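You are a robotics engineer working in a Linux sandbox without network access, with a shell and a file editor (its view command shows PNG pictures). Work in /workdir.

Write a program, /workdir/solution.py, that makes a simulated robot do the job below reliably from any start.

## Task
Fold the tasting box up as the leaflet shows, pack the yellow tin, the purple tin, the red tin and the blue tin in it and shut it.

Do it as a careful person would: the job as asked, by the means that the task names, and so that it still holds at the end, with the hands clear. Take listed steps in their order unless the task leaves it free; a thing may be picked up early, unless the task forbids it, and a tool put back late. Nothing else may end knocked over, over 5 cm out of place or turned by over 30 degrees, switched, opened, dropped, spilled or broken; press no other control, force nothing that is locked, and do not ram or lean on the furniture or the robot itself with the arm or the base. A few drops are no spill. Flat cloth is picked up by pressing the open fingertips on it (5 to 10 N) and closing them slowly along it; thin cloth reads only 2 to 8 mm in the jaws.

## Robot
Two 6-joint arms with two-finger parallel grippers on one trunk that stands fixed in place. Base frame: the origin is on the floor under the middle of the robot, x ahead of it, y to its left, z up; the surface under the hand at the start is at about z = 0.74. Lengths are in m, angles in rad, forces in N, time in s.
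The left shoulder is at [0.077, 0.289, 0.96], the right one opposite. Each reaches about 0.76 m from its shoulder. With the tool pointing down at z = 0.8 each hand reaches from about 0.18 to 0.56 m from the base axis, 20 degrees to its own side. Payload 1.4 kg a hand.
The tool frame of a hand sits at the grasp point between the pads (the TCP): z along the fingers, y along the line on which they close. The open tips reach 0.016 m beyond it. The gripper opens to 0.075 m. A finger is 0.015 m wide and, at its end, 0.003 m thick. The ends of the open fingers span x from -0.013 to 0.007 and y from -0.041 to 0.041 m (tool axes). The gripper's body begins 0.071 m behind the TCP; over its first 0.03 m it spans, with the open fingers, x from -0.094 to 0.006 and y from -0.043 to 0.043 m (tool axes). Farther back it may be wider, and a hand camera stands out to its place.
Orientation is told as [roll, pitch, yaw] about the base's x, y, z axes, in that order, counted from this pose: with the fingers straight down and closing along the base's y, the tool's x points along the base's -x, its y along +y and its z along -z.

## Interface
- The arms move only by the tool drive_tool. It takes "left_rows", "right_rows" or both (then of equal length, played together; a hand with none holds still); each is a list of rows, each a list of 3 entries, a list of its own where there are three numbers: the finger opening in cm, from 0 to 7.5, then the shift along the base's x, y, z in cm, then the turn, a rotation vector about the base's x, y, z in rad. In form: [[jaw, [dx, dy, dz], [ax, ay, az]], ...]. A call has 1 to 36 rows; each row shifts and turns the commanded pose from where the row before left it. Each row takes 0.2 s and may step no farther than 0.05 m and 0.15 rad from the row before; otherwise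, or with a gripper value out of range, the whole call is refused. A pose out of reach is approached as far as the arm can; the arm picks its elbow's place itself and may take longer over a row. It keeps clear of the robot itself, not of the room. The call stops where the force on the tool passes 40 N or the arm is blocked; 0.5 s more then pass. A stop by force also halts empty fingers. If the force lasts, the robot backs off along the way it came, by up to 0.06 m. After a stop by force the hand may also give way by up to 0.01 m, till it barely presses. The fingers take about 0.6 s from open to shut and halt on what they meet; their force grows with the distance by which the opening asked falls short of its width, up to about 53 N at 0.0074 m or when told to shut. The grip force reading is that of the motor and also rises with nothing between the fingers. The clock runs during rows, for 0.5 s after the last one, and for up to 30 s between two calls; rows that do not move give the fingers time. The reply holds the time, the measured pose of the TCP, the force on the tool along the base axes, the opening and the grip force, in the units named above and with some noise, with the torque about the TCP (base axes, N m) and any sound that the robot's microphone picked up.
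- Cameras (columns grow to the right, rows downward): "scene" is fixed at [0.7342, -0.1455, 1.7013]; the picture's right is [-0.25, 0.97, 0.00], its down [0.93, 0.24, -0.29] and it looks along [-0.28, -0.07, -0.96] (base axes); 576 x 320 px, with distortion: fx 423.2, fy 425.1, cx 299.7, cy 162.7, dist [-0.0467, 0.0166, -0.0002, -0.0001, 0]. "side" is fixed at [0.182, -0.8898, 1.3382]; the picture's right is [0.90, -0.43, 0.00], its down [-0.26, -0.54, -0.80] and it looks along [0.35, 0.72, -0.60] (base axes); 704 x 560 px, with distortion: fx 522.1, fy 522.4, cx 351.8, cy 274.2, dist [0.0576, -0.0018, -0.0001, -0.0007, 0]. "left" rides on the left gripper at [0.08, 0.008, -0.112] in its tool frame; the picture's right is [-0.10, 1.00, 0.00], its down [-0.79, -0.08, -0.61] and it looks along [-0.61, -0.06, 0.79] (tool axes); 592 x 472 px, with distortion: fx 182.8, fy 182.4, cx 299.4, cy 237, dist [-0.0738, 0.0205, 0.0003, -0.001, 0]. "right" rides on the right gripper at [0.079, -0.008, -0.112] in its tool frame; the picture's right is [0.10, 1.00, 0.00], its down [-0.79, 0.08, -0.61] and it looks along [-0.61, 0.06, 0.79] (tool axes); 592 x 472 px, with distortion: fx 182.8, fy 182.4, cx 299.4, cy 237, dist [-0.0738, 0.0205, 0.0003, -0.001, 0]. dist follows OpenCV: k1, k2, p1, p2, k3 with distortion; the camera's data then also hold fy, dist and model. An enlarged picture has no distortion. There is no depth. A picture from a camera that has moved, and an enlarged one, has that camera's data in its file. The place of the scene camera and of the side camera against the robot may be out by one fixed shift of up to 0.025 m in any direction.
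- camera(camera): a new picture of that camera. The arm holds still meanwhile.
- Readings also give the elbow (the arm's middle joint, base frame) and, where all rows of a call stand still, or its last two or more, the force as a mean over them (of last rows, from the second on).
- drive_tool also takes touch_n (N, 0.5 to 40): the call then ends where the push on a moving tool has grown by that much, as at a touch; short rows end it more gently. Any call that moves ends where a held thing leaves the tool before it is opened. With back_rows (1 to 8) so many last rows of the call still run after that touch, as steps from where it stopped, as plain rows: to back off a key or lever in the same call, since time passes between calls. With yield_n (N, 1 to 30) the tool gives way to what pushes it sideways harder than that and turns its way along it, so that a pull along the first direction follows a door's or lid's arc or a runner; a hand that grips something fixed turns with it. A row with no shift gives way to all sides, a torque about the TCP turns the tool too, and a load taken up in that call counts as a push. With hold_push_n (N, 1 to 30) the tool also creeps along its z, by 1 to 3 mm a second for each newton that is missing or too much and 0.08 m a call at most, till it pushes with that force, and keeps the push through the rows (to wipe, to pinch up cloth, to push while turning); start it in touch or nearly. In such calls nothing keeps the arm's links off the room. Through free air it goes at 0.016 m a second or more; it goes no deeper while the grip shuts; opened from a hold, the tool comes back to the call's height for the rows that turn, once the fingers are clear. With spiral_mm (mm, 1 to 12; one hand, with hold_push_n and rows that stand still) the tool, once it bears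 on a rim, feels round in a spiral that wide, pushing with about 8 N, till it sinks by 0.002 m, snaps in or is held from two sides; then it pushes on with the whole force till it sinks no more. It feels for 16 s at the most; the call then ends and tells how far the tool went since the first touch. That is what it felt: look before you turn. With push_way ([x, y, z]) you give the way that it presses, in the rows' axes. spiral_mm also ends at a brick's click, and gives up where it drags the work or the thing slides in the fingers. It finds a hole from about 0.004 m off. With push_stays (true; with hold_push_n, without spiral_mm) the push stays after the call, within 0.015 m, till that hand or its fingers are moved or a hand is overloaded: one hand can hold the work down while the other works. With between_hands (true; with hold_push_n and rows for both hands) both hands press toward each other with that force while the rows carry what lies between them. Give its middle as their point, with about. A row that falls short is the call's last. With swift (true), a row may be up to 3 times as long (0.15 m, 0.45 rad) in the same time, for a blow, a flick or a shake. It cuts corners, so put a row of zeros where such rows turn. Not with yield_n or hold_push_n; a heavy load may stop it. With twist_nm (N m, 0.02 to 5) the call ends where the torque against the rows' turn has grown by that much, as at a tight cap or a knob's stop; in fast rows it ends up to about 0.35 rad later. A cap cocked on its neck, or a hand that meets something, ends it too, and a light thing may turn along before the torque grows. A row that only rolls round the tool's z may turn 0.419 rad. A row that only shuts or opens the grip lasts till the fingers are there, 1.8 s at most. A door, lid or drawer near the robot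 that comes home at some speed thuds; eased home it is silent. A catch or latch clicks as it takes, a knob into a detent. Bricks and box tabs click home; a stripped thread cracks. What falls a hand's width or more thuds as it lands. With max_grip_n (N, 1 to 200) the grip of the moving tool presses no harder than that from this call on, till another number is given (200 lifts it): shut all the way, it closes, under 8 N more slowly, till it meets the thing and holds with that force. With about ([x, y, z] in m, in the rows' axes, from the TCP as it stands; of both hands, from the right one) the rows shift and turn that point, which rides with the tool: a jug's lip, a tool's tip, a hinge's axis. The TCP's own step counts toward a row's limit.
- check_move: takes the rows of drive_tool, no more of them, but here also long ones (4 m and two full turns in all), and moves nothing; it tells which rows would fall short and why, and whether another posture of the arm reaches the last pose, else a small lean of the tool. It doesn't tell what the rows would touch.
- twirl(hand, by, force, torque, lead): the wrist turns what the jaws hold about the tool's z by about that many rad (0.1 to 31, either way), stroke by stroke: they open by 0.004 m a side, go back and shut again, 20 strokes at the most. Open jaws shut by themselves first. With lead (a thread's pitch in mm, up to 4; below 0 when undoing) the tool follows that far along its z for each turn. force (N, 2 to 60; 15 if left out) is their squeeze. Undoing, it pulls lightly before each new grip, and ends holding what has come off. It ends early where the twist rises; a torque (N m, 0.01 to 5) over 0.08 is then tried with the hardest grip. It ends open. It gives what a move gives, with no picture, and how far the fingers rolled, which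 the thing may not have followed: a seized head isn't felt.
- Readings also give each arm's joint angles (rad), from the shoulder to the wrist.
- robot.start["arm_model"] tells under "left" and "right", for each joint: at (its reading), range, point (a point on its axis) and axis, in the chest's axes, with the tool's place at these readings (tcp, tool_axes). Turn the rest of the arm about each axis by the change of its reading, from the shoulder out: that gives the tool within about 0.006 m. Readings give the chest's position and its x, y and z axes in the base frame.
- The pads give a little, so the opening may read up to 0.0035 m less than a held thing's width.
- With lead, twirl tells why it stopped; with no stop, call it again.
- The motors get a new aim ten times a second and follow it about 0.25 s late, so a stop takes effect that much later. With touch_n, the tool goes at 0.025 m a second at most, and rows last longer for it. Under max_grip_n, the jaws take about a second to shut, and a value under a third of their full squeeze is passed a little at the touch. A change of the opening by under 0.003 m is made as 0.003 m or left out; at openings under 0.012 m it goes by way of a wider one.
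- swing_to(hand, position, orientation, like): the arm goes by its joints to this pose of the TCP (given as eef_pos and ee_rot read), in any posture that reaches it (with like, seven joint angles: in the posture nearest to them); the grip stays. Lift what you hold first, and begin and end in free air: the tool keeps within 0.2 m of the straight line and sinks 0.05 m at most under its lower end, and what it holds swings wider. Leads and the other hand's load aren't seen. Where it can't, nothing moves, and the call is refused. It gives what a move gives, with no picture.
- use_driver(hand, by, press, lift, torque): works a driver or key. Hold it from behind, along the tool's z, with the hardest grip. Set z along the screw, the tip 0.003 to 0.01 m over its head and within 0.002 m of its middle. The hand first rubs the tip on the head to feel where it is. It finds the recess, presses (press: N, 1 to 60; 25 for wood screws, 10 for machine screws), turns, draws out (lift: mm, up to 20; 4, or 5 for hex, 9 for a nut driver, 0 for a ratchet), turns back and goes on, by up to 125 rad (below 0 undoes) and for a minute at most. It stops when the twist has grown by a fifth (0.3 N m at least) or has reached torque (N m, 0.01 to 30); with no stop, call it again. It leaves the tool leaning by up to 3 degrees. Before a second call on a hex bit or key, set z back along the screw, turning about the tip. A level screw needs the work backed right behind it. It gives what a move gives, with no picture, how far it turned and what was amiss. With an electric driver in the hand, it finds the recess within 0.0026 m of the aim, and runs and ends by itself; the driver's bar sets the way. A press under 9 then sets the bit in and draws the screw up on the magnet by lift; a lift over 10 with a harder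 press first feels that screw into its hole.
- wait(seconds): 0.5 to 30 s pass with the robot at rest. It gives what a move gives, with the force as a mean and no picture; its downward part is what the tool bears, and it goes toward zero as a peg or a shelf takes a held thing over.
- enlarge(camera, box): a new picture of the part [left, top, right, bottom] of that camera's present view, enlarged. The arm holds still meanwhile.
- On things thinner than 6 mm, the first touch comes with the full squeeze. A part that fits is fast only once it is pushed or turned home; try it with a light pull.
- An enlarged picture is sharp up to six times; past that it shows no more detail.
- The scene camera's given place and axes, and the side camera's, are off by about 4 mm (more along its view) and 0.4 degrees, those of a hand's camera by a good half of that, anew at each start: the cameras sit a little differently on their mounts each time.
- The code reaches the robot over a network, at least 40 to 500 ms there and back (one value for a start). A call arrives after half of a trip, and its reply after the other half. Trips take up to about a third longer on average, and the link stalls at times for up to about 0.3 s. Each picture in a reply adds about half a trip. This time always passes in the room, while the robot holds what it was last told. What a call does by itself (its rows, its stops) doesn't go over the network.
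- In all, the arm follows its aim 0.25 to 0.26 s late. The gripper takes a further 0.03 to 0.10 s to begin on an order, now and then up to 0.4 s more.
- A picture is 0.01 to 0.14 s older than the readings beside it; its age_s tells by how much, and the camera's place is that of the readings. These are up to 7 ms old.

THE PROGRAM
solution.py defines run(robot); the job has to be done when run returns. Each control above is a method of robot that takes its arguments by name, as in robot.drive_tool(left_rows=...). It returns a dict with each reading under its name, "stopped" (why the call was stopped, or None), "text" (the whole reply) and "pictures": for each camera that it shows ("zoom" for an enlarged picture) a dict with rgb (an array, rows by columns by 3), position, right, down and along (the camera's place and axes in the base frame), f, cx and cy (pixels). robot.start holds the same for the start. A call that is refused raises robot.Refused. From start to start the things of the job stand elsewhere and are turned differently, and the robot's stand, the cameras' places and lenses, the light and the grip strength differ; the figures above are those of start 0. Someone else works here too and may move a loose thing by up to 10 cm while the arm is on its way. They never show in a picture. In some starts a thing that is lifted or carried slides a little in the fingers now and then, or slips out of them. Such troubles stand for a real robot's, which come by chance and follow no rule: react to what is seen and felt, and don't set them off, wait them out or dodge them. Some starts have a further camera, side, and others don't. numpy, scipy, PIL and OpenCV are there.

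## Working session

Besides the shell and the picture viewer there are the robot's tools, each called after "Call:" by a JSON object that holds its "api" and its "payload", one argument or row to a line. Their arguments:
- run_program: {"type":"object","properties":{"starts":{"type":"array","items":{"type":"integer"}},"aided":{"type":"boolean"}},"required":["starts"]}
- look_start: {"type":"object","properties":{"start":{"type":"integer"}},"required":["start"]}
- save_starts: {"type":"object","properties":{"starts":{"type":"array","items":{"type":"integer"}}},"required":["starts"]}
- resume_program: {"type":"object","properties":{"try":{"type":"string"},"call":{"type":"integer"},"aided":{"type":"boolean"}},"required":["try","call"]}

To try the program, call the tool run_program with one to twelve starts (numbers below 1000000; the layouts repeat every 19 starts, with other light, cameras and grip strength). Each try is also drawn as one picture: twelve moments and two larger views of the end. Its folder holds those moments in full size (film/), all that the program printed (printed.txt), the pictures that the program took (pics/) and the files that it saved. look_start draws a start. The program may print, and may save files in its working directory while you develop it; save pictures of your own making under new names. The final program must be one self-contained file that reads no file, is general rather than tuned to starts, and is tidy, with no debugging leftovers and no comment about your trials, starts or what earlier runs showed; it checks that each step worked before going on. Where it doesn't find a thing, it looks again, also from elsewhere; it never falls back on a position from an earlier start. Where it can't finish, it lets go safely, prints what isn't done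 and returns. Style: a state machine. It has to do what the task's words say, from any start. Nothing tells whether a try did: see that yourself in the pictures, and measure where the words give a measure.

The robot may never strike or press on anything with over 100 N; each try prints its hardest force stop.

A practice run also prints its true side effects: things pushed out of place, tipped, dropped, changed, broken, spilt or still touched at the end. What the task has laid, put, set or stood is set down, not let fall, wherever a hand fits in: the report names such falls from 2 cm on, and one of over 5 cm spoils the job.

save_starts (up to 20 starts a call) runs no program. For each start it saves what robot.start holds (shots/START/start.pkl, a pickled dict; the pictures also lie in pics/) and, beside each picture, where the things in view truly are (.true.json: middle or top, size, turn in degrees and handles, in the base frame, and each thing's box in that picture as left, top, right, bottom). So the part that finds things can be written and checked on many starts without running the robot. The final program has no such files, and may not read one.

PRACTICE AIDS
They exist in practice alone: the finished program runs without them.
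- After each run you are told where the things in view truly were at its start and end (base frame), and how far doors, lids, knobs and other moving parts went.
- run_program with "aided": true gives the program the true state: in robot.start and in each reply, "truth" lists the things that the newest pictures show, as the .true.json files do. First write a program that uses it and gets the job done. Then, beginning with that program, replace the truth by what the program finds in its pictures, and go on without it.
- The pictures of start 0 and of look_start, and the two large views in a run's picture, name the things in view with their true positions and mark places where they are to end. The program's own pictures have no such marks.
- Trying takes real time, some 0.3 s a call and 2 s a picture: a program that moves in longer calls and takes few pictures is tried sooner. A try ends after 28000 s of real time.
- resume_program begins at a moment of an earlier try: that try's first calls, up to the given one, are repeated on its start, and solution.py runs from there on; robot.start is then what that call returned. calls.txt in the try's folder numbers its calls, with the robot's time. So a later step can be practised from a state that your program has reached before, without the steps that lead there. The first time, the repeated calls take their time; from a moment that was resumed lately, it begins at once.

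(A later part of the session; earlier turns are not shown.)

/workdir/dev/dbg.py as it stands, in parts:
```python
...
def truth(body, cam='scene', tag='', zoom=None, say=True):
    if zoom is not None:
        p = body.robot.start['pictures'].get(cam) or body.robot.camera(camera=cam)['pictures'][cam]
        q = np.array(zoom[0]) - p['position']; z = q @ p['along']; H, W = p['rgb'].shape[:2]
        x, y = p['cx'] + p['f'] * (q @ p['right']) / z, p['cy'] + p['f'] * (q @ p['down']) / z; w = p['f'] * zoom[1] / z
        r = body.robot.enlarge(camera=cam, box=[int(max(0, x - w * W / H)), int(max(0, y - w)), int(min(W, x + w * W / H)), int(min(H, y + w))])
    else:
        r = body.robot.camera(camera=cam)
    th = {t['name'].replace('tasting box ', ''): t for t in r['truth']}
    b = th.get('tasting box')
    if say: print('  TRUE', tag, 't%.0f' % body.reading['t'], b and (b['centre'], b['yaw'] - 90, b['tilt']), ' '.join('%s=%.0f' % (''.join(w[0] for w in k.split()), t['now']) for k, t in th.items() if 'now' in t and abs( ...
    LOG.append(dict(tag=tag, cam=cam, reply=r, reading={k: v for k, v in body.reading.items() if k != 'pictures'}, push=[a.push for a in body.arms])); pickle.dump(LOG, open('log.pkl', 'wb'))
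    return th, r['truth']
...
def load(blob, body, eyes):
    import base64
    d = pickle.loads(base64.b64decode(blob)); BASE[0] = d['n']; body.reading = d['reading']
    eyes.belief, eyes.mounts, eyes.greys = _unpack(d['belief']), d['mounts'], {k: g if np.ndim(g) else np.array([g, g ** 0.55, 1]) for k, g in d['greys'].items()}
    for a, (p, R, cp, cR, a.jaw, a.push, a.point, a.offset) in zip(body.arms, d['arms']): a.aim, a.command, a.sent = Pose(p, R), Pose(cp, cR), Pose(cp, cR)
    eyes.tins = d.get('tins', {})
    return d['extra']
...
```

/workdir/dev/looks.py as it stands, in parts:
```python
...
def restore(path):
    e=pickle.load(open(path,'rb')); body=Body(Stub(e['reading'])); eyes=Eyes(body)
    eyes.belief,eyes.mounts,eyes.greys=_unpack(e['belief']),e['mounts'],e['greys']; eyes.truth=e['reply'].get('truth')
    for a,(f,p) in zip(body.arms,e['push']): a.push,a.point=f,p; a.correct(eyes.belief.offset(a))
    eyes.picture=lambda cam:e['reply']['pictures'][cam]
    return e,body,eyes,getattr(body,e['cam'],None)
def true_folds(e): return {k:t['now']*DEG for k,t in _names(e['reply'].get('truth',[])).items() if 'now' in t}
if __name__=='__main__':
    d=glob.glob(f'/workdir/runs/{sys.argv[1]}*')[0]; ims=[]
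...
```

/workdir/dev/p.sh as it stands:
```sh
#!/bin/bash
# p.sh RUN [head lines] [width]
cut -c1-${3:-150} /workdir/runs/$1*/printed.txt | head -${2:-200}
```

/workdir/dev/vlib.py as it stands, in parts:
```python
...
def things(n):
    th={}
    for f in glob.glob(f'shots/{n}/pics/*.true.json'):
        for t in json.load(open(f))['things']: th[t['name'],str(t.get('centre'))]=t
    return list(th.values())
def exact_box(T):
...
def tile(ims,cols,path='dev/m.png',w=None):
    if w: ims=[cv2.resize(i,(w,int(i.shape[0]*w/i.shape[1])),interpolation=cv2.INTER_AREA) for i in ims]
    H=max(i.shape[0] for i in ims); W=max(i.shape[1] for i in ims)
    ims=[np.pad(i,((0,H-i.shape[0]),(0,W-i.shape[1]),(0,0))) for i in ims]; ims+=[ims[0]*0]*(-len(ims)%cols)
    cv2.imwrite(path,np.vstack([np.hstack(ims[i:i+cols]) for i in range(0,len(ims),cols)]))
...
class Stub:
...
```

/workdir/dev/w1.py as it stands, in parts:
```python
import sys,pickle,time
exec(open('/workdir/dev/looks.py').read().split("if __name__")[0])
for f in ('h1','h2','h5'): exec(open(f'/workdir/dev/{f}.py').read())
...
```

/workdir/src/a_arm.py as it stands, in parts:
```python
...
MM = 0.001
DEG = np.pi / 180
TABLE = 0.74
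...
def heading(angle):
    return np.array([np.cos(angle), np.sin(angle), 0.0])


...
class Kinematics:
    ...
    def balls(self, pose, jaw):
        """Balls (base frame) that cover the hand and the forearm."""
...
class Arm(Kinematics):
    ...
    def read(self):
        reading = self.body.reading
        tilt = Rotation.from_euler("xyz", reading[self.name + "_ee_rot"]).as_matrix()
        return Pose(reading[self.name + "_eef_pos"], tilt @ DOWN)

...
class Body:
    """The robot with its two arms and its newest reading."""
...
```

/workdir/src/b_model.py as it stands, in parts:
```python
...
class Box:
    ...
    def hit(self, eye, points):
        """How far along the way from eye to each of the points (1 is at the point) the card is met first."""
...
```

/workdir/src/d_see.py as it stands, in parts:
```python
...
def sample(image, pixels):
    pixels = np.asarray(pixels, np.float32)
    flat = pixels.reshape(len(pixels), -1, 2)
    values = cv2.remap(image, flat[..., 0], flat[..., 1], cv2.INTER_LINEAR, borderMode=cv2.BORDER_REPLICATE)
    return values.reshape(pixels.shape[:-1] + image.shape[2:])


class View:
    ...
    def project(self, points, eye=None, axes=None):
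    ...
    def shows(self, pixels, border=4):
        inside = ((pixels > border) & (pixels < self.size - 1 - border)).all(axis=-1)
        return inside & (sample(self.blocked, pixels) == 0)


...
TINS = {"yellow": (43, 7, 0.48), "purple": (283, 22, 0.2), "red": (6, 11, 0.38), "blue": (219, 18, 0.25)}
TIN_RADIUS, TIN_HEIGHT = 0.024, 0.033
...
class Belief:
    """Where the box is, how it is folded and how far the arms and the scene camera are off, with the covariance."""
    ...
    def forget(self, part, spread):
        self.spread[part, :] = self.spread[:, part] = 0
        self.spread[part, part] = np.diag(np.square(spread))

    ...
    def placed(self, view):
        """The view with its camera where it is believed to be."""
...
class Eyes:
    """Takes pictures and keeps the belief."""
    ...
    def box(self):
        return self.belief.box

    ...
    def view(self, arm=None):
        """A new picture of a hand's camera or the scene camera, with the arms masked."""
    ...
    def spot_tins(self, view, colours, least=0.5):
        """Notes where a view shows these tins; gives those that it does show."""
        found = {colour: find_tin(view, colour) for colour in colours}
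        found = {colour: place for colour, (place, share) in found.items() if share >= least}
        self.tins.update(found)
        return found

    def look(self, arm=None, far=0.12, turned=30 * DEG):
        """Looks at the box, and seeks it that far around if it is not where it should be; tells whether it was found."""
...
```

View /workdir/dev/m.png

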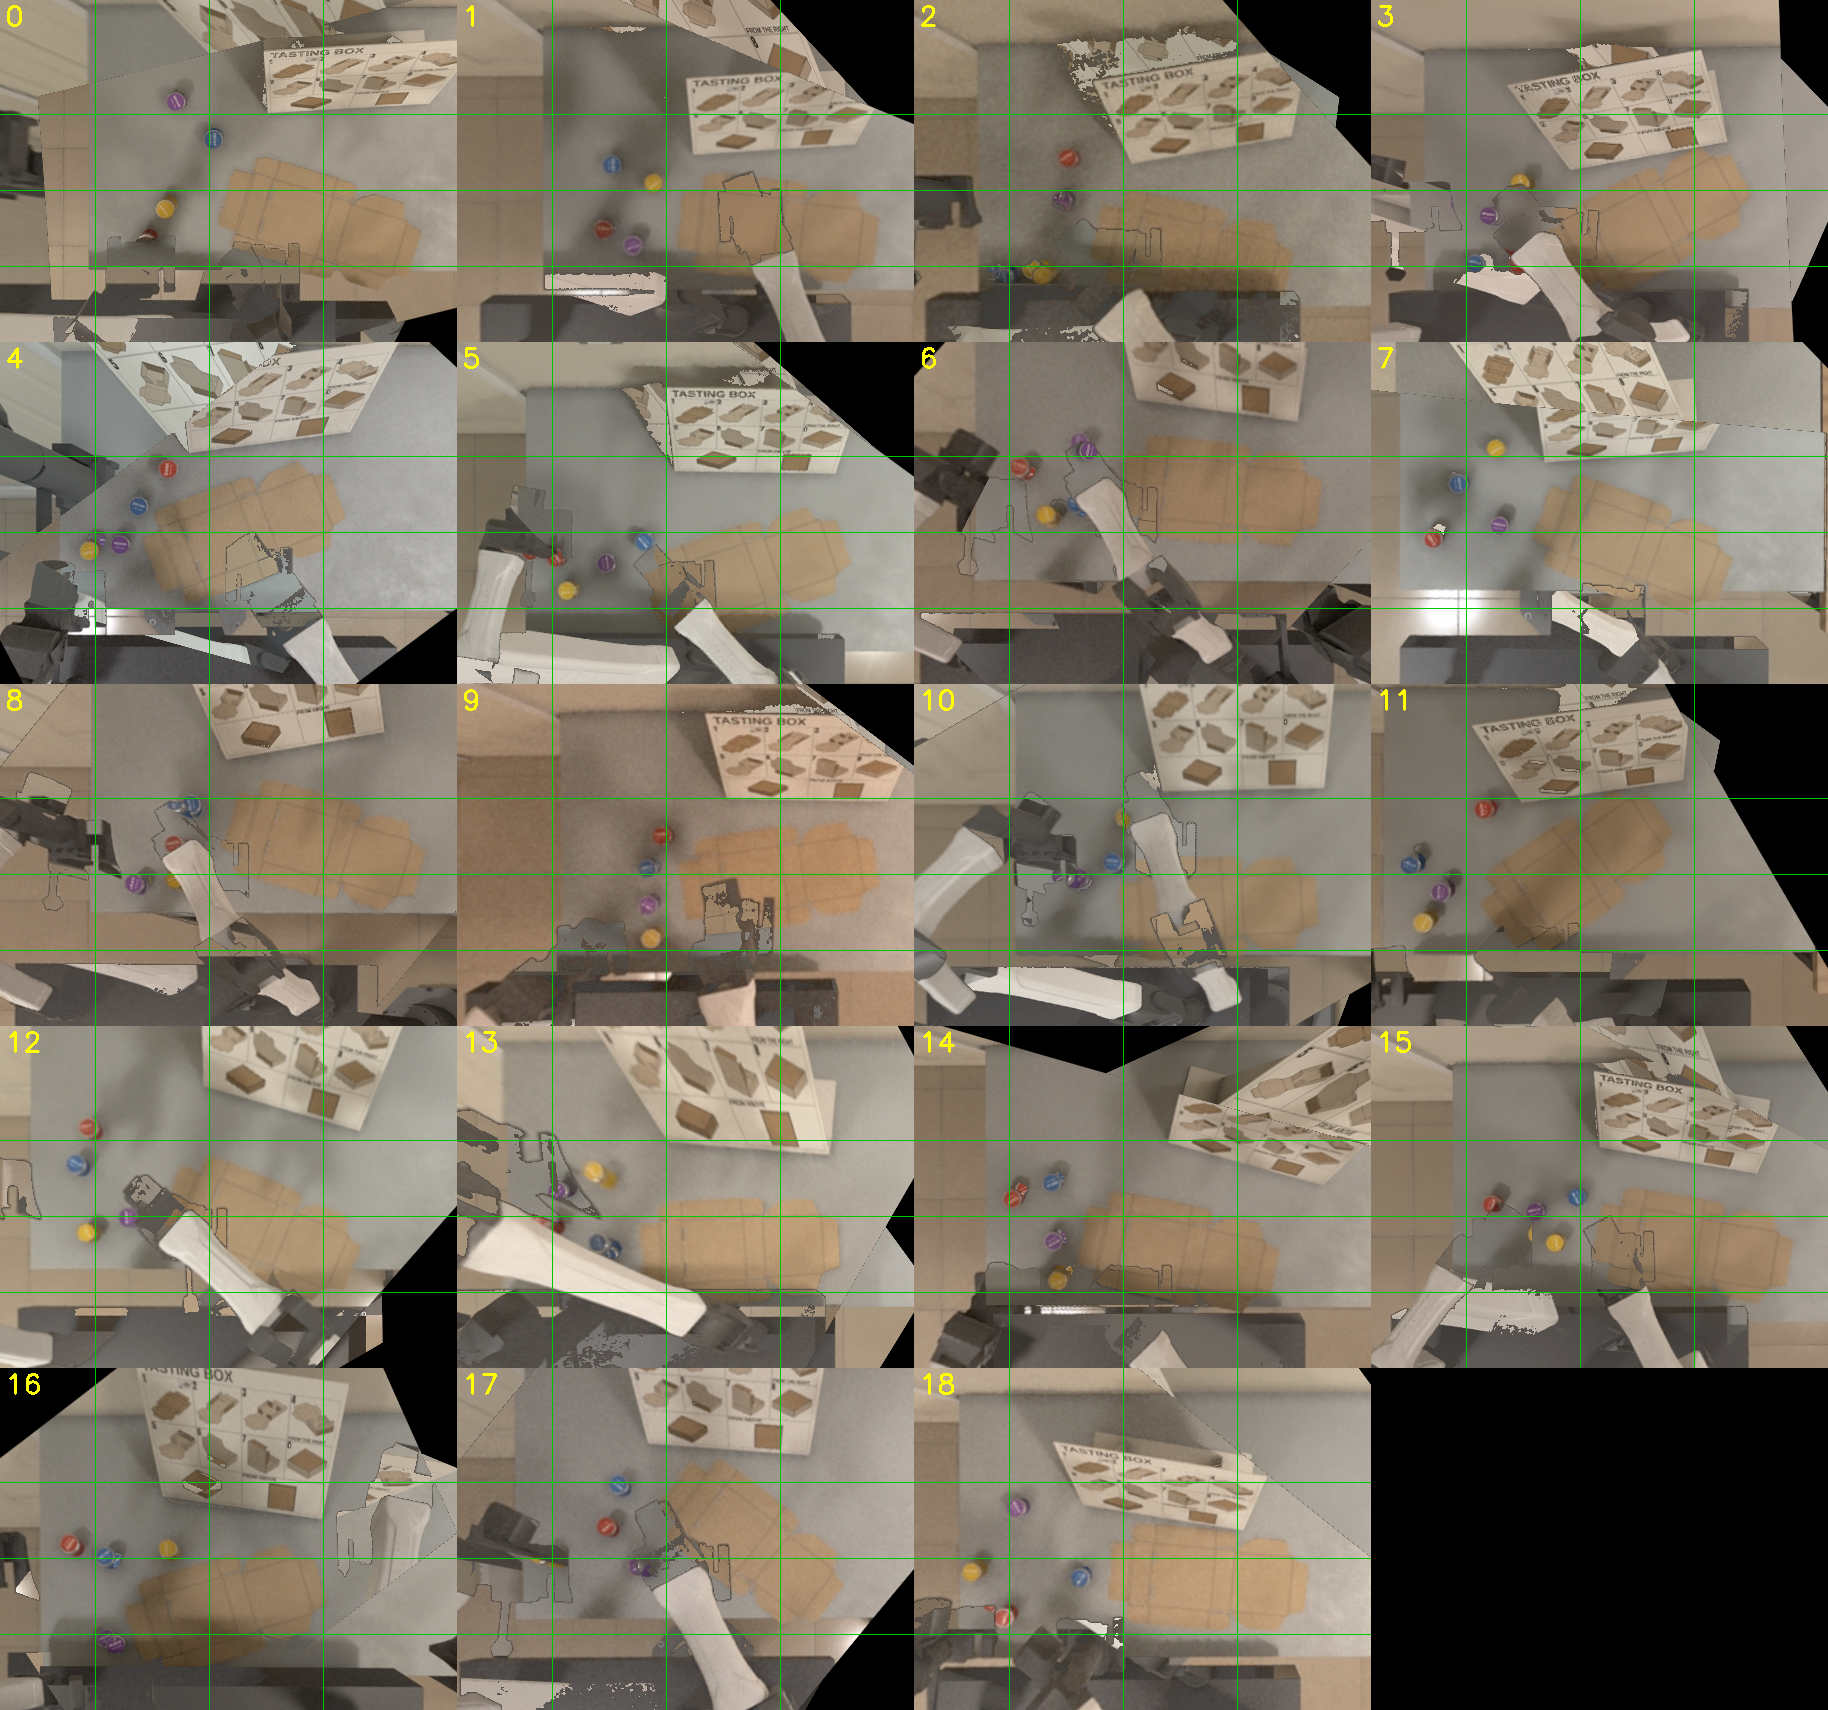

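```bash
cd /workdir && cat > dev/s1.py <<'EOF'
import sys
exec(open('/workdir/dev/looks.py').read().split("if __name__")[0])
def start(n):
    d=pickle.load(open(f'/workdir/shots/{n}/start.pkl','rb')); body=Body(Stub(d)); eyes=Eyes(body); eyes.picture=lambda c:d['pictures'][c]
    return d,body,eyes
if __name__=='__main__':
    S=200; ims=[]
    Yg,Xg=np.meshgrid(np.arange(0.6,-0.65,-1/S),np.arange(0.85,0.05,-1/S)); P=np.stack([Xg,Yg,Xg*0+TABLE],-1)
    for n in map(int,sys.argv[1:]):
        d,body,eyes=start(n); print(n,np.round(d['pictures']['scene']['position'],2),[ (t['centre'],t['yaw']) for t in things(n) if 'leaflet' in t['name']])
        for arm in (None,body.left,body.right):
            v=eyes.view(arm); px=v.project(P); sh=v.shows(px)
            im=sample(v.even,px); im=np.clip(im*130/np.median(im[sh]),0,255); im[~sh]=0
            w=np.clip(sample(v.warmth,px)*1000+100,0,255)*sh
            ims+= [im[...,::-1].astype(np.uint8),np.repeat(w[...,None],3,2).astype(np.uint8)]
    tile(ims,6)
EOF
python3 dev/s1.py 0 1 2 4 6 7 8 9 12 16
```

```text
0 [ 0.73 -0.15  1.7 ] []
1 [ 0.5  -0.09  1.85] []
2 [ 0.44 -0.22  1.76] []
4 [0.56 0.07 1.74] []
6 [ 0.1  -0.44  2.04] []
7 [0.63 0.06 1.81] []
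8 [ 0.11 -0.51  2.05] []
9 [ 0.56 -0.32  1.71] []
12 [ 0.25 -0.17  1.75] []
16 [ 0.08 -0.18  1.73] []
```

View /workdir/dev/m.png

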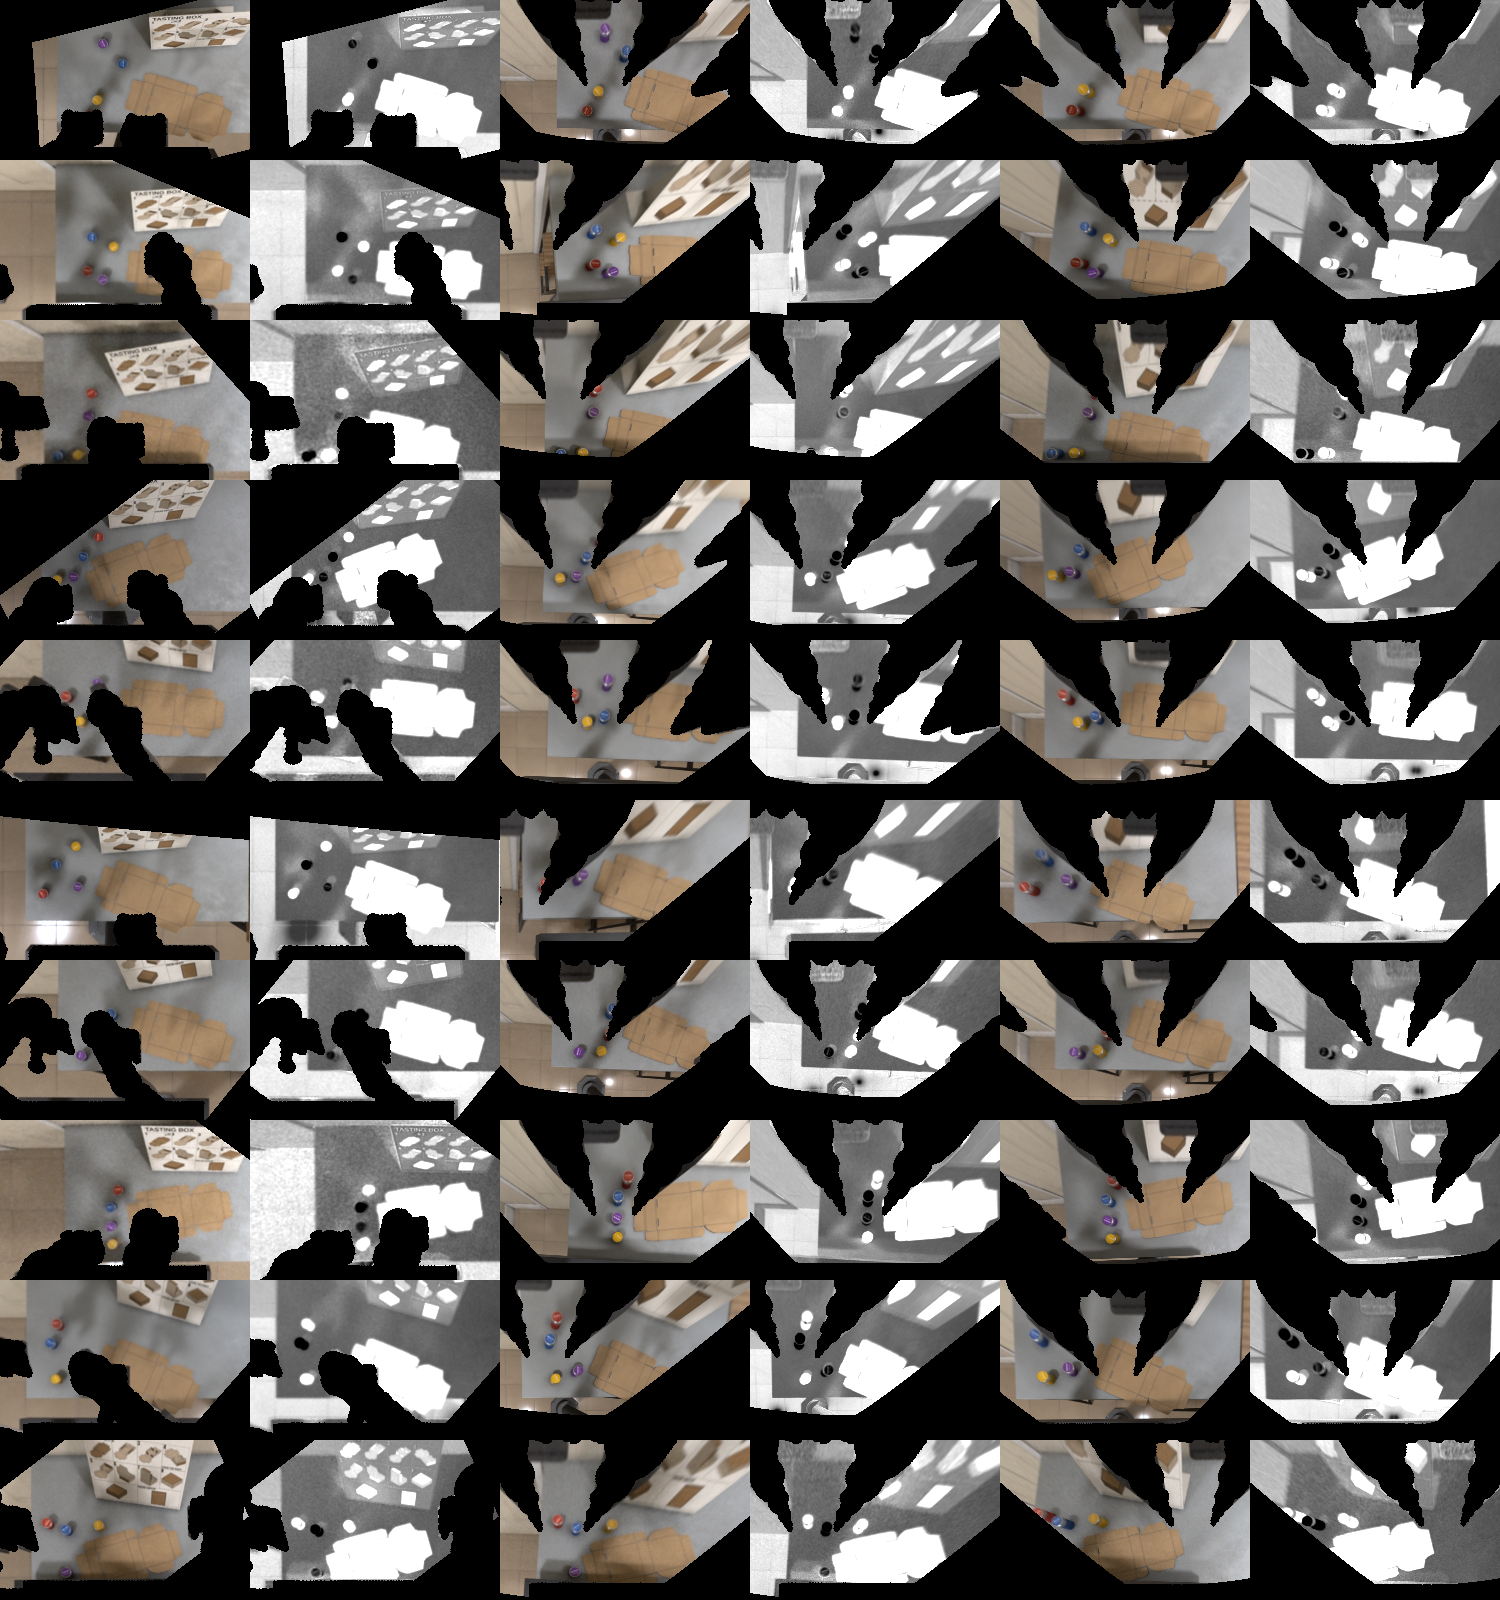

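```bash
cd /workdir && dev/p.sh 044 40 135; dev/p.sh 045 24 135; python3 - <<'EOF'
import pickle,numpy as np
np.set_printoptions(precision=2,suppress=True,linewidth=170)
for n in range(19):
    d=pickle.load(open(f'shots/{n}/start.pkl','rb'))
    print(n,*[np.array(d[h+k]) for h in('left','right') for k in('_eef_pos','_ee_rot')],np.array(d['pictures']['scene']['position']))
EOF
```

```text
sweep  t306 g 35.9 Fg 1 push [ 0.  0. -6.] F [0. 0. 4.] off [-5. -1. -4.] inner 47 19
      true fw=89.1 wt=97.0 iw=45.3 lfe=90.2 rfe=90.3 ls=90.1 rs=90.1 ([0.364, -0.077, 0.741], 0)
shut   t308 g 26.2 Fg 1 push [ 0.  0. -3.] F [ 0. -0.  2.] off [-2. -1. -1.] inner 57 18
      true fw=89.2 wt=97.1 iw=57.9 lfe=89.6 rfe=89.6 ls=90.1 rs=90.1 ([0.364, -0.077, 0.741], 0)
STOP t310 stopped in row 5 (left hand): the held thing left the tool; the commanded pose is now the measured one ['stopped in row 5 (le
shut   t310 g 21.3 Fg 2 push [0. 0. 0.] F [ 0. -0.  0.] off [0. 0. 0.] inner 62 19
      true fw=88.4 wt=79.5 iw=83.3 lfe=89.5 rfe=89.5 ls=90.1 rs=90.1 ([0.364, -0.077, 0.742], 0)
shut   t313 g 15.9 Fg 3 push [0. 0. 2.] F [0. 0. 1.] off [-1. -1.  4.] inner 65 22
      true fw=89.0 wt=75.7 iw=94.2 lfe=89.6 rfe=89.6 ls=90.1 rs=90.1 ([0.363, -0.08, 0.742], 0)
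shut   t316 g 12.2 Fg 7 push [0. 0. 0.] F [-1.  0.  1.] off [-2. -2.  4.] inner 68 22
      true fw=89.5 wt=70.3 iw=104.4 lfe=89.6 rfe=89.6 ls=90.0 rs=90.1 ([0.363, -0.081, 0.741], 0)
shut   t318 g 10.0 Fg 8 push [0. 0. 0.] F [-1. -0.  2.] off [-2. -2.  4.] inner 70 22
      true fw=89.9 wt=69.5 iw=108.8 lfe=89.6 rfe=89.6 ls=90.0 rs=90.1 ([0.363, -0.082, 0.741], 0)
shut   t321 g 8.6 Fg 27 push [0. 0. 0.] F [-0. -0.  0.] off [-2. -1.  4.] inner 71 22
      true fw=90.0 wt=70.2 iw=109.9 lfe=89.6 rfe=89.6 ls=90.0 rs=90.1 ([0.363, -0.082, 0.742], 0)
shut   t324 g 8.6 Fg 27 push [  0.   0. -15.] F [ 1.  4. 14.] off [-2. -1.  2.] inner 70 20
      true fw=90.0 wt=70.4 iw=109.7 lfe=89.6 rfe=89.6 ls=90.0 rs=90.1 ([0.363, -0.082, 0.742], 0)
shut   t327 g 8.9 Fg 27 push [  0.   0. -25.] F [-1. -1. 26.] off [-2.  1.  1.] inner 71 19
      true fw=89.9 wt=72.1 iw=108.1 lfe=89.6 rfe=89.6 ls=90.0 rs=90.1 ([0.363, -0.082, 0.742], 0)
open   t330 g 29.7 Fg 0 push [0. 0. 0.] F [-0.  1.  0.] off [-2. -1.  4.] 
  look25 l q0.88 0.357 -0.078 84 err -6 4 -0 tilt 0 fw=81~1/90 wt=90~3/74 iw=90~3/104
      true fw=89.7 wt=74.5 iw=104.4 lfe=89.6 rfe=89.6 ls=90.0 rs=90.1 ([0.363, -0.082, 0.741], 0)
SAVED front t331.7
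top    t336 g 0.0 Fg 0 push [ 0.  0. -4.] F [1. 2. 3.] off [ 0.  1. -1.] inner 73 53 heard: click, click
      true fw=89.5 wt=80.5 iw=98.6 lfe=89.6 rfe=89.6 ls=90.0 rs=90.1 ([0.363, -0.082, 0.741], 0)
top    t338 g 0.0 Fg 0 push [  0.   0. -10.] F [ 1.  1. 10.] off [ 0.  1. -2.] inner 73 52
chest axes: [[1.0, 0.0, 0.0001], [0.0, 1.0, 0.0], [-0.0001, 0.0, 1.0]]
      true fw=89.5 wt=80.7 iw=98.3 lfe=89.6 rfe=89.6 ls=90.0 rs=90.1 ([0.363, -0.082, 0.741], 0)
top    t340 g 0.0 Fg 0 push [  0.   0. -16.] F [-0.  0. 14.] off [ 0.  1. -2.] inner 73 52
chest axes: [[1.0, 0.0, 0.0002], [0.0, 1.0, 0.0], [-0.0002, 0.0, 1.0]]
      true fw=89.5 wt=84.0 iw=95.1 lfe=89.6 rfe=89.6 ls=90.0 rs=90.1 ([0.363, -0.082, 0.741], 0)
top    t342 g 0.0 Fg 0 push [  0.   0. -22.] F [-0. -0. 20.] off [-0.  1. -4.] inner 73 50
chest axes: [[1.0, 0.0, 0.0003], [0.0, 1.0, 0.0], [-0.0003, 0.0, 1.0]]
      true fw=89.5 wt=95.0 iw=85.5 lfe=89.6 rfe=89.6 ls=90.0 rs=90.1 ([0.363, -0.082, 0.741], 0)
top    t344 g 0.0 Fg 0 push [  0.   0. -28.] F [-1. -0. 27.] off [ 0.  3. -5.] inner 73 49
chest axes: [[1.0, 0.0, 0.0003], [0.0, 1.0, 0.0], [-0.0003, 0.0, 1.0]]
      true fw=89.5 wt=95.0 iw=85.5 lfe=89.6 rfe=89.6 ls=90.0 rs=90.1 ([0.363, -0.082, 0.741], 0)
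top    t346 g 0.0 Fg 0 push [  0.   0. -34.] F [ 0.  1. 30.] off [ 2.  5. -9.] inner 75 45
chest axes: [[1.0, 0.0, 0.0004], [0.0, 1.0, 0.0], [-0.0004, 0.0, 1.0]]
      true fw=89.5 wt=95.0 iw=85.5 lfe=89.6 rfe=89.6 ls=90.0 rs=90.1 ([0.363, -0.082, 0.741], 0)
  look26 l q0.90 0.357 -0.078 84 err -6 4 -0 tilt 0 iw=90~1/86
      true fw=89.5 wt=93.4 iw=85.8 lfe=89.6 rfe=89.6 ls=90.0 rs=90.1 ([0.363, -0.082, 0.741], 0)
SAVED home t349.2
0 [0.32 0.09 0.95] [-0.01 -0.   -0.  ] [ 0.31 -0.13  0.95] [ 0.01 -0.01  0.  ] [ 0.73 -0.15  1.7 ]
1 [0.27 0.45 1.01] [0.02 0.   0.01] [ 0.35 -0.19  0.95] [ 0. -0.  0.] [ 0.5  -0.09  1.85]
2 [0.36 0.3  0.95] [ 0.01 -0.   -0.  ] [ 0.26 -0.08  0.98] [0.01 0.   0.  ] [ 0.44 -0.22  1.76]
3 [0.32 0.23 0.98] [-0.01  0.    0.  ] [ 0.26 -0.07  0.99] [0.01 0.   0.  ] [ 0.29 -0.53  2.09]
4 [0.29 0.26 0.99] [-0.    0.02  0.  ] [ 0.33 -0.08  0.95] [ 0.   -0.01  0.  ] [0.56 0.07 1.74]
5 [0.37 0.25 0.95] [ 0. -0.  0.] [ 0.27 -0.06  1.01] [ 0.01 -0.    0.  ] [ 0.42 -0.13  2.15]
6 [0.31 0.13 1.01] [-0.01  0.    0.  ] [ 0.32 -0.1   0.95] [ 0.01 -0.    0.  ] [ 0.1  -0.44  2.04]
7 [0.21 0.51 0.98] [0.01 0.   0.  ] [ 0.27 -0.04  0.95] [0.01 0.   0.  ] [0.63 0.06 1.81]
8 [0.35 0.17 0.95] [-0.01  0.   -0.  ] [ 0.32 -0.11  0.95] [ 0.01 -0.    0.  ] [ 0.11 -0.51  2.05]
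9 [0.27 0.05 0.95] [-0.01  0.   -0.  ] [ 0.33 -0.22  0.98] [ 0.01 -0.01 -0.  ] [ 0.56 -0.32  1.71]
10 [0.33 0.08 0.95] [ 0.   -0.01  0.  ] [ 0.36 -0.17  0.95] [ 0. -0.  0.] [ 0.03 -0.38  2.08]
11 [0.26 0.29 1.02] [-0.01 -0.   -0.01] [0.27 0.01 0.95] [0.01 0.   0.01] [ 0.6  -0.14  1.74]
12 [0.36 0.37 0.95] [ 0.01 -0.01 -0.01] [0.27 0.   0.95] [0.01 0.   0.  ] [ 0.25 -0.17  1.75]
13 [0.28 0.28 1.01] [0. 0. 0.] [ 0.27 -0.02  0.95] [ 0.   -0.01  0.  ] [ 0.01 -0.67  1.45]
14 [0.27 0.19 1.03] [ 0. -0.  0.] [ 0.27 -0.06  0.98] [-0.   -0.01  0.  ] [ 0.7  -0.17  2.07]
15 [0.32 0.11 0.95] [ 0.   -0.01  0.  ] [ 0.3  -0.16  1.01] [ 0.01  0.   -0.  ] [ 0.51 -0.25  2.12]
16 [0.25 0.3  1.02] [0.01 0.   0.  ] [ 0.31 -0.37  0.97] [-0.01  0.01 -0.  ] [ 0.08 -0.18  1.73]
17 [0.3  0.15 0.99] [-0.   -0.01  0.  ] [ 0.3  -0.14  1.01] [ 0.01 -0.    0.  ] [ 0.28 -0.26  1.75]
18 [0.3  0.26 0.95] [-0. -0.  0.] [0.27 0.   0.95] [0.01 0.   0.  ] [ 0.65 -0.23  1.78]
```

```bash
cd /workdir && cat > src/e_room.py <<'EOF'


# ---------------------------------------------------------------- the table

class Table:
    """The table's near and left edges and the leaflet that stands on it, as views of the flat blank show them."""

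    STEP = 5 * MM
    XS, YS = np.arange(0.1, 0.9, STEP), np.arange(-0.65, 0.62, STEP)
    GRID = np.stack(np.meshgrid(XS, YS, [TABLE], indexing="ij"), -1)[:, :, 0]

    def __init__(self, views, box, tins):
        blank = np.isfinite(box.hit(box.centre + Z, self.GRID.reshape(-1, 3))).reshape(self.GRID.shape[:2])
        covered = cv2.dilate(blank.astype(np.uint8), np.ones((5, 5))) > 0
        for place in tins:
            covered |= np.linalg.norm(self.GRID - place, axis=2) < 0.045
        pixels = [view.project(self.GRID) for view in views]
        shown = np.array([view.shows(each) & ~covered for view, each in zip(views, pixels)])
        grey = np.array([sample(view.warmth, each) < 0.075 for view, each in zip(views, pixels)])
        self.near = self.edge(self.XS, grey, shown & (self.YS > -0.45) & (self.YS < 0.25), 0.15, box.centre[0] - 0.05)
        across = shown & ((self.XS > self.near + 0.02) & (self.XS < 0.65))[:, None]
        outermost = max(place[1] for place in tins) + TIN_RADIUS
        self.left = -self.edge(-self.YS[::-1], grey.swapaxes(1, 2)[:, ::-1], across.swapaxes(1, 2)[:, ::-1], -0.6, -outermost, -outermost)
        self.leaflet, self.behind = self.find_leaflet(sample(views[0].light, pixels[0]), grey[0], shown[0])

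    @staticmethod
    def edge(places, grey, shown, first, last, otherwise=None):
        """The place between first and last where the table's grey begins."""
        both = shown[:, 8:] & shown[:, :-8]
        steps = np.sum(both * (grey[:, 8:] * 1.0 - grey[:, :-8]), axis=(0, 2)) / (both.sum(axis=(0, 2)) + 15)
        steps = np.convolve(steps, np.ones(7) / 7, "same") * ((places[4:-4] > first) & (places[4:-4] < last))
        return places[4 + steps.argmax()] if steps.max() > 0.3 else otherwise or first

    def find_leaflet(self, light, grey, shown):
        """The middle of the leaflet's foot, which is a bright step beyond the table's grey, and the way behind it."""
        table = shown & grey & (light < np.median(light[shown & grey]) + 0.25)
        steps = np.zeros(light.shape, np.float32)
        steps[2:-2] = np.clip(light[4:] - light[:-4], 0, 0.35) / 0.35 * (table[:-4] & shown[4:])
        steps = cv2.GaussianBlur(steps, (0, 0), 1)
        middles = self.GRID[(self.XS > 0.42)][:, (self.YS > -0.4) & (self.YS < 0.15)].reshape(-1, 1, 3)
        best = (0.25, np.array([0.9, 0, TABLE]), X)
        for yaw in np.arange(-30, 31, 1.5) * DEG:
            line = middles + np.outer(np.linspace(-0.21, 0.21, 29), heading(yaw + np.pi / 2))
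            scores = sample(steps, (line - self.GRID[0, 0])[..., 1::-1] / self.STEP).mean(axis=1)
            if scores.max() > best[0]:
                best = (scores.max(), middles[scores.argmax(), 0], heading(yaw))
        return best[1:]

    def margin(self, points):
        """How far each point lies inside the edges."""
        return np.minimum(points[..., 0] - self.near, self.left - points[..., 1])

    def gap(self, balls):
        """The distance of each ball from the leaflet, which leans back from its foot."""
        behind, beside, over = ((balls[..., :3] - self.leaflet) @ np.array([self.behind, np.cross(Z, self.behind), Z]).T).T
        outside = np.array([np.sin(LEAFLET_LEAN) * over - np.cos(LEAFLET_LEAN) * behind, np.abs(beside) - 0.22, over - 0.27]).T
        return np.linalg.norm(np.maximum(outside, 0), axis=-1) + np.minimum(outside.max(axis=-1), 0) - balls[..., 3]


LEAFLET_LEAN = 22 * DEG
EOF
cat > dev/s2.py <<'EOF'
exec(open('/workdir/dev/s1.py').read().rsplit("if __name__",1)[0]); exec(open('/workdir/src/e_room.py').read())
Eyes.look=_look
ims=[]; out={}
for n in map(int,sys.argv[1:]):
    d,body,eyes=start(n); eyes.belief.forget(Belief.BOX,[0.02,0.02,0.1]); views=[]; t0=time.time()
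    oks=[]
    for arm in (None,body.right,body.left):
        oks.append(eyes.look(arm,*(() if arm else (0.24,64*DEG)))); views.append(eyes.seen)
    views=[eyes.belief.placed(v) for v in views]
    for v in views[::-1]: eyes.spot_tins(v,[c for c in TINS if c not in eyes.tins])
    t1=time.time(); T=Table(views,eyes.box,list(eyes.tins.values())); tb=exact_box(things(n))
    print(n,oks,len(eyes.tins),'err',np.round((eyes.box.centre-tb.centre)[:2]*1000),'near %.3f left %.3f'%(T.near,T.left),T.leaflet[:2],'%.0f'%(np.arctan2(T.behind[1],T.behind[0])/DEG),'%.1f %.1f s'%(t1-t0,time.time()-t1))
    out[n]=(T.near,T.left,T.leaflet,T.behind,(*tb.centre[:2],tb.yaw),sorted({tuple(t['centre'][:2]) for t in things(n) if t['name']=='tin'}))
    v=views[0]; px=v.project(T.GRID); im=np.clip(sample(v.even,px)*1.2,0,255)*v.shows(px)[...,None]; im=cv2.resize(im[::-1,::-1,::-1].astype(np.uint8),None,fx=1.5,fy=1.5)
    f=lambda p:(int((T.YS[-1]-p[1])/T.STEP*1.5),int((T.XS[-1]-p[0])/T.STEP*1.5))
    cv2.line(im,f((T.near,-1)),f((T.near,1)),(0,255,0)); cv2.line(im,f((0,T.left)),f((1,T.left)),(0,255,0)); s=np.cross(Z,T.behind)*0.21; cv2.line(im,f(T.leaflet+s),f(T.leaflet-s),(0,0,255)); cv2.putText(im,str(n),(3,20),0,0.7,(0,255,255),2); ims.append(im)
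tile(ims,5); pickle.dump(out,open('dev/layouts.pkl','wb'))
EOF
python3 dev/s2.py $(seq 0 18)
```

```text
0 [np.True_, np.True_, np.True_] 4 err [-12.  -3.] near 0.205 left 0.320 [ 0.615 -0.365] 3 1.5 0.3 s
1 [np.True_, np.True_, np.True_] 4 err [ 5. -7.] near 0.150 left 0.320 [ 0.525 -0.28 ] 4 0.8 0.3 s
2 [np.True_, np.True_, np.True_] 4 err [ 5. -2.] near 0.150 left 0.380 [ 0.52 -0.23] 10 0.8 0.3 s
3 [np.True_, np.True_, np.True_] 4 err [1. 2.] near 0.150 left 0.435 [0.8   0.145] 0 0.8 0.3 s
4 [np.True_, np.True_, np.True_] 4 err [ 1. -3.] near 0.205 left 0.380 [ 0.64  -0.175] 7 0.8 0.3 s
5 [np.True_, np.True_, np.True_] 4 err [-6. -3.] near 0.150 left 0.380 [ 0.57 -0.23] 0 0.8 0.3 s
6 [np.True_, np.True_, np.True_] 4 err [-2. -1.] near 0.255 left 0.380 [ 0.7  -0.25] -7 0.8 0.3 s
7 [np.True_, np.True_, np.True_] 4 err [-4. -0.] near 0.245 left 0.480 [ 0.605 -0.115] 4 0.8 0.3 s
8 [np.True_, np.True_, np.True_] 4 err [-18. -13.] near 0.300 left 0.325 [ 0.74 -0.23] 9 1.4 0.3 s
9 [np.True_, np.True_, np.True_] 4 err [-8. -1.] near 0.150 left 0.280 [0.84  0.105] 0 0.9 0.3 s
10 [np.True_, np.True_, np.True_] 4 err [ 5. -1.] near 0.210 left 0.280 [ 0.64 -0.37] 0 0.9 0.3 s
11 [np.True_, np.True_, np.True_] 4 err [-0.  1.] near 0.205 left 0.485 [ 0.625 -0.08 ] 7 0.9 0.3 s
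12 [np.True_, np.True_, np.True_] 4 err [-3. -3.] near 0.250 left 0.475 [ 0.67 -0.18] -16 1.4 0.3 s
13 [np.True_, np.True_, np.True_] 4 err [18. -1.] near 0.150 left 0.425 [ 0.585 -0.22 ] -4 2.3 0.3 s
14 [np.True_, np.True_, np.True_] 4 err [-0. -6.] near 0.150 left 0.375 [ 0.535 -0.31 ] -15 0.9 0.3 s
15 [np.True_, np.True_, np.True_] 4 err [9. 0.] near 0.150 left 0.330 [0.815 0.11 ] 0 1.4 0.3 s
16 [np.True_, np.True_, np.True_] 4 err [4. 1.] near 0.150 left 0.435 [ 0.55  -0.105] -9 0.8 0.3 s
17 [np.True_, np.True_, np.True_] 4 err [-10.  -2.] near 0.245 left 0.380 [ 0.69  -0.175] -4 0.8 0.3 s
18 [np.True_, np.True_, np.True_] 4 err [3. 2.] near 0.150 left 0.435 [0.855 0.145] 0 0.8 0.3 s
```

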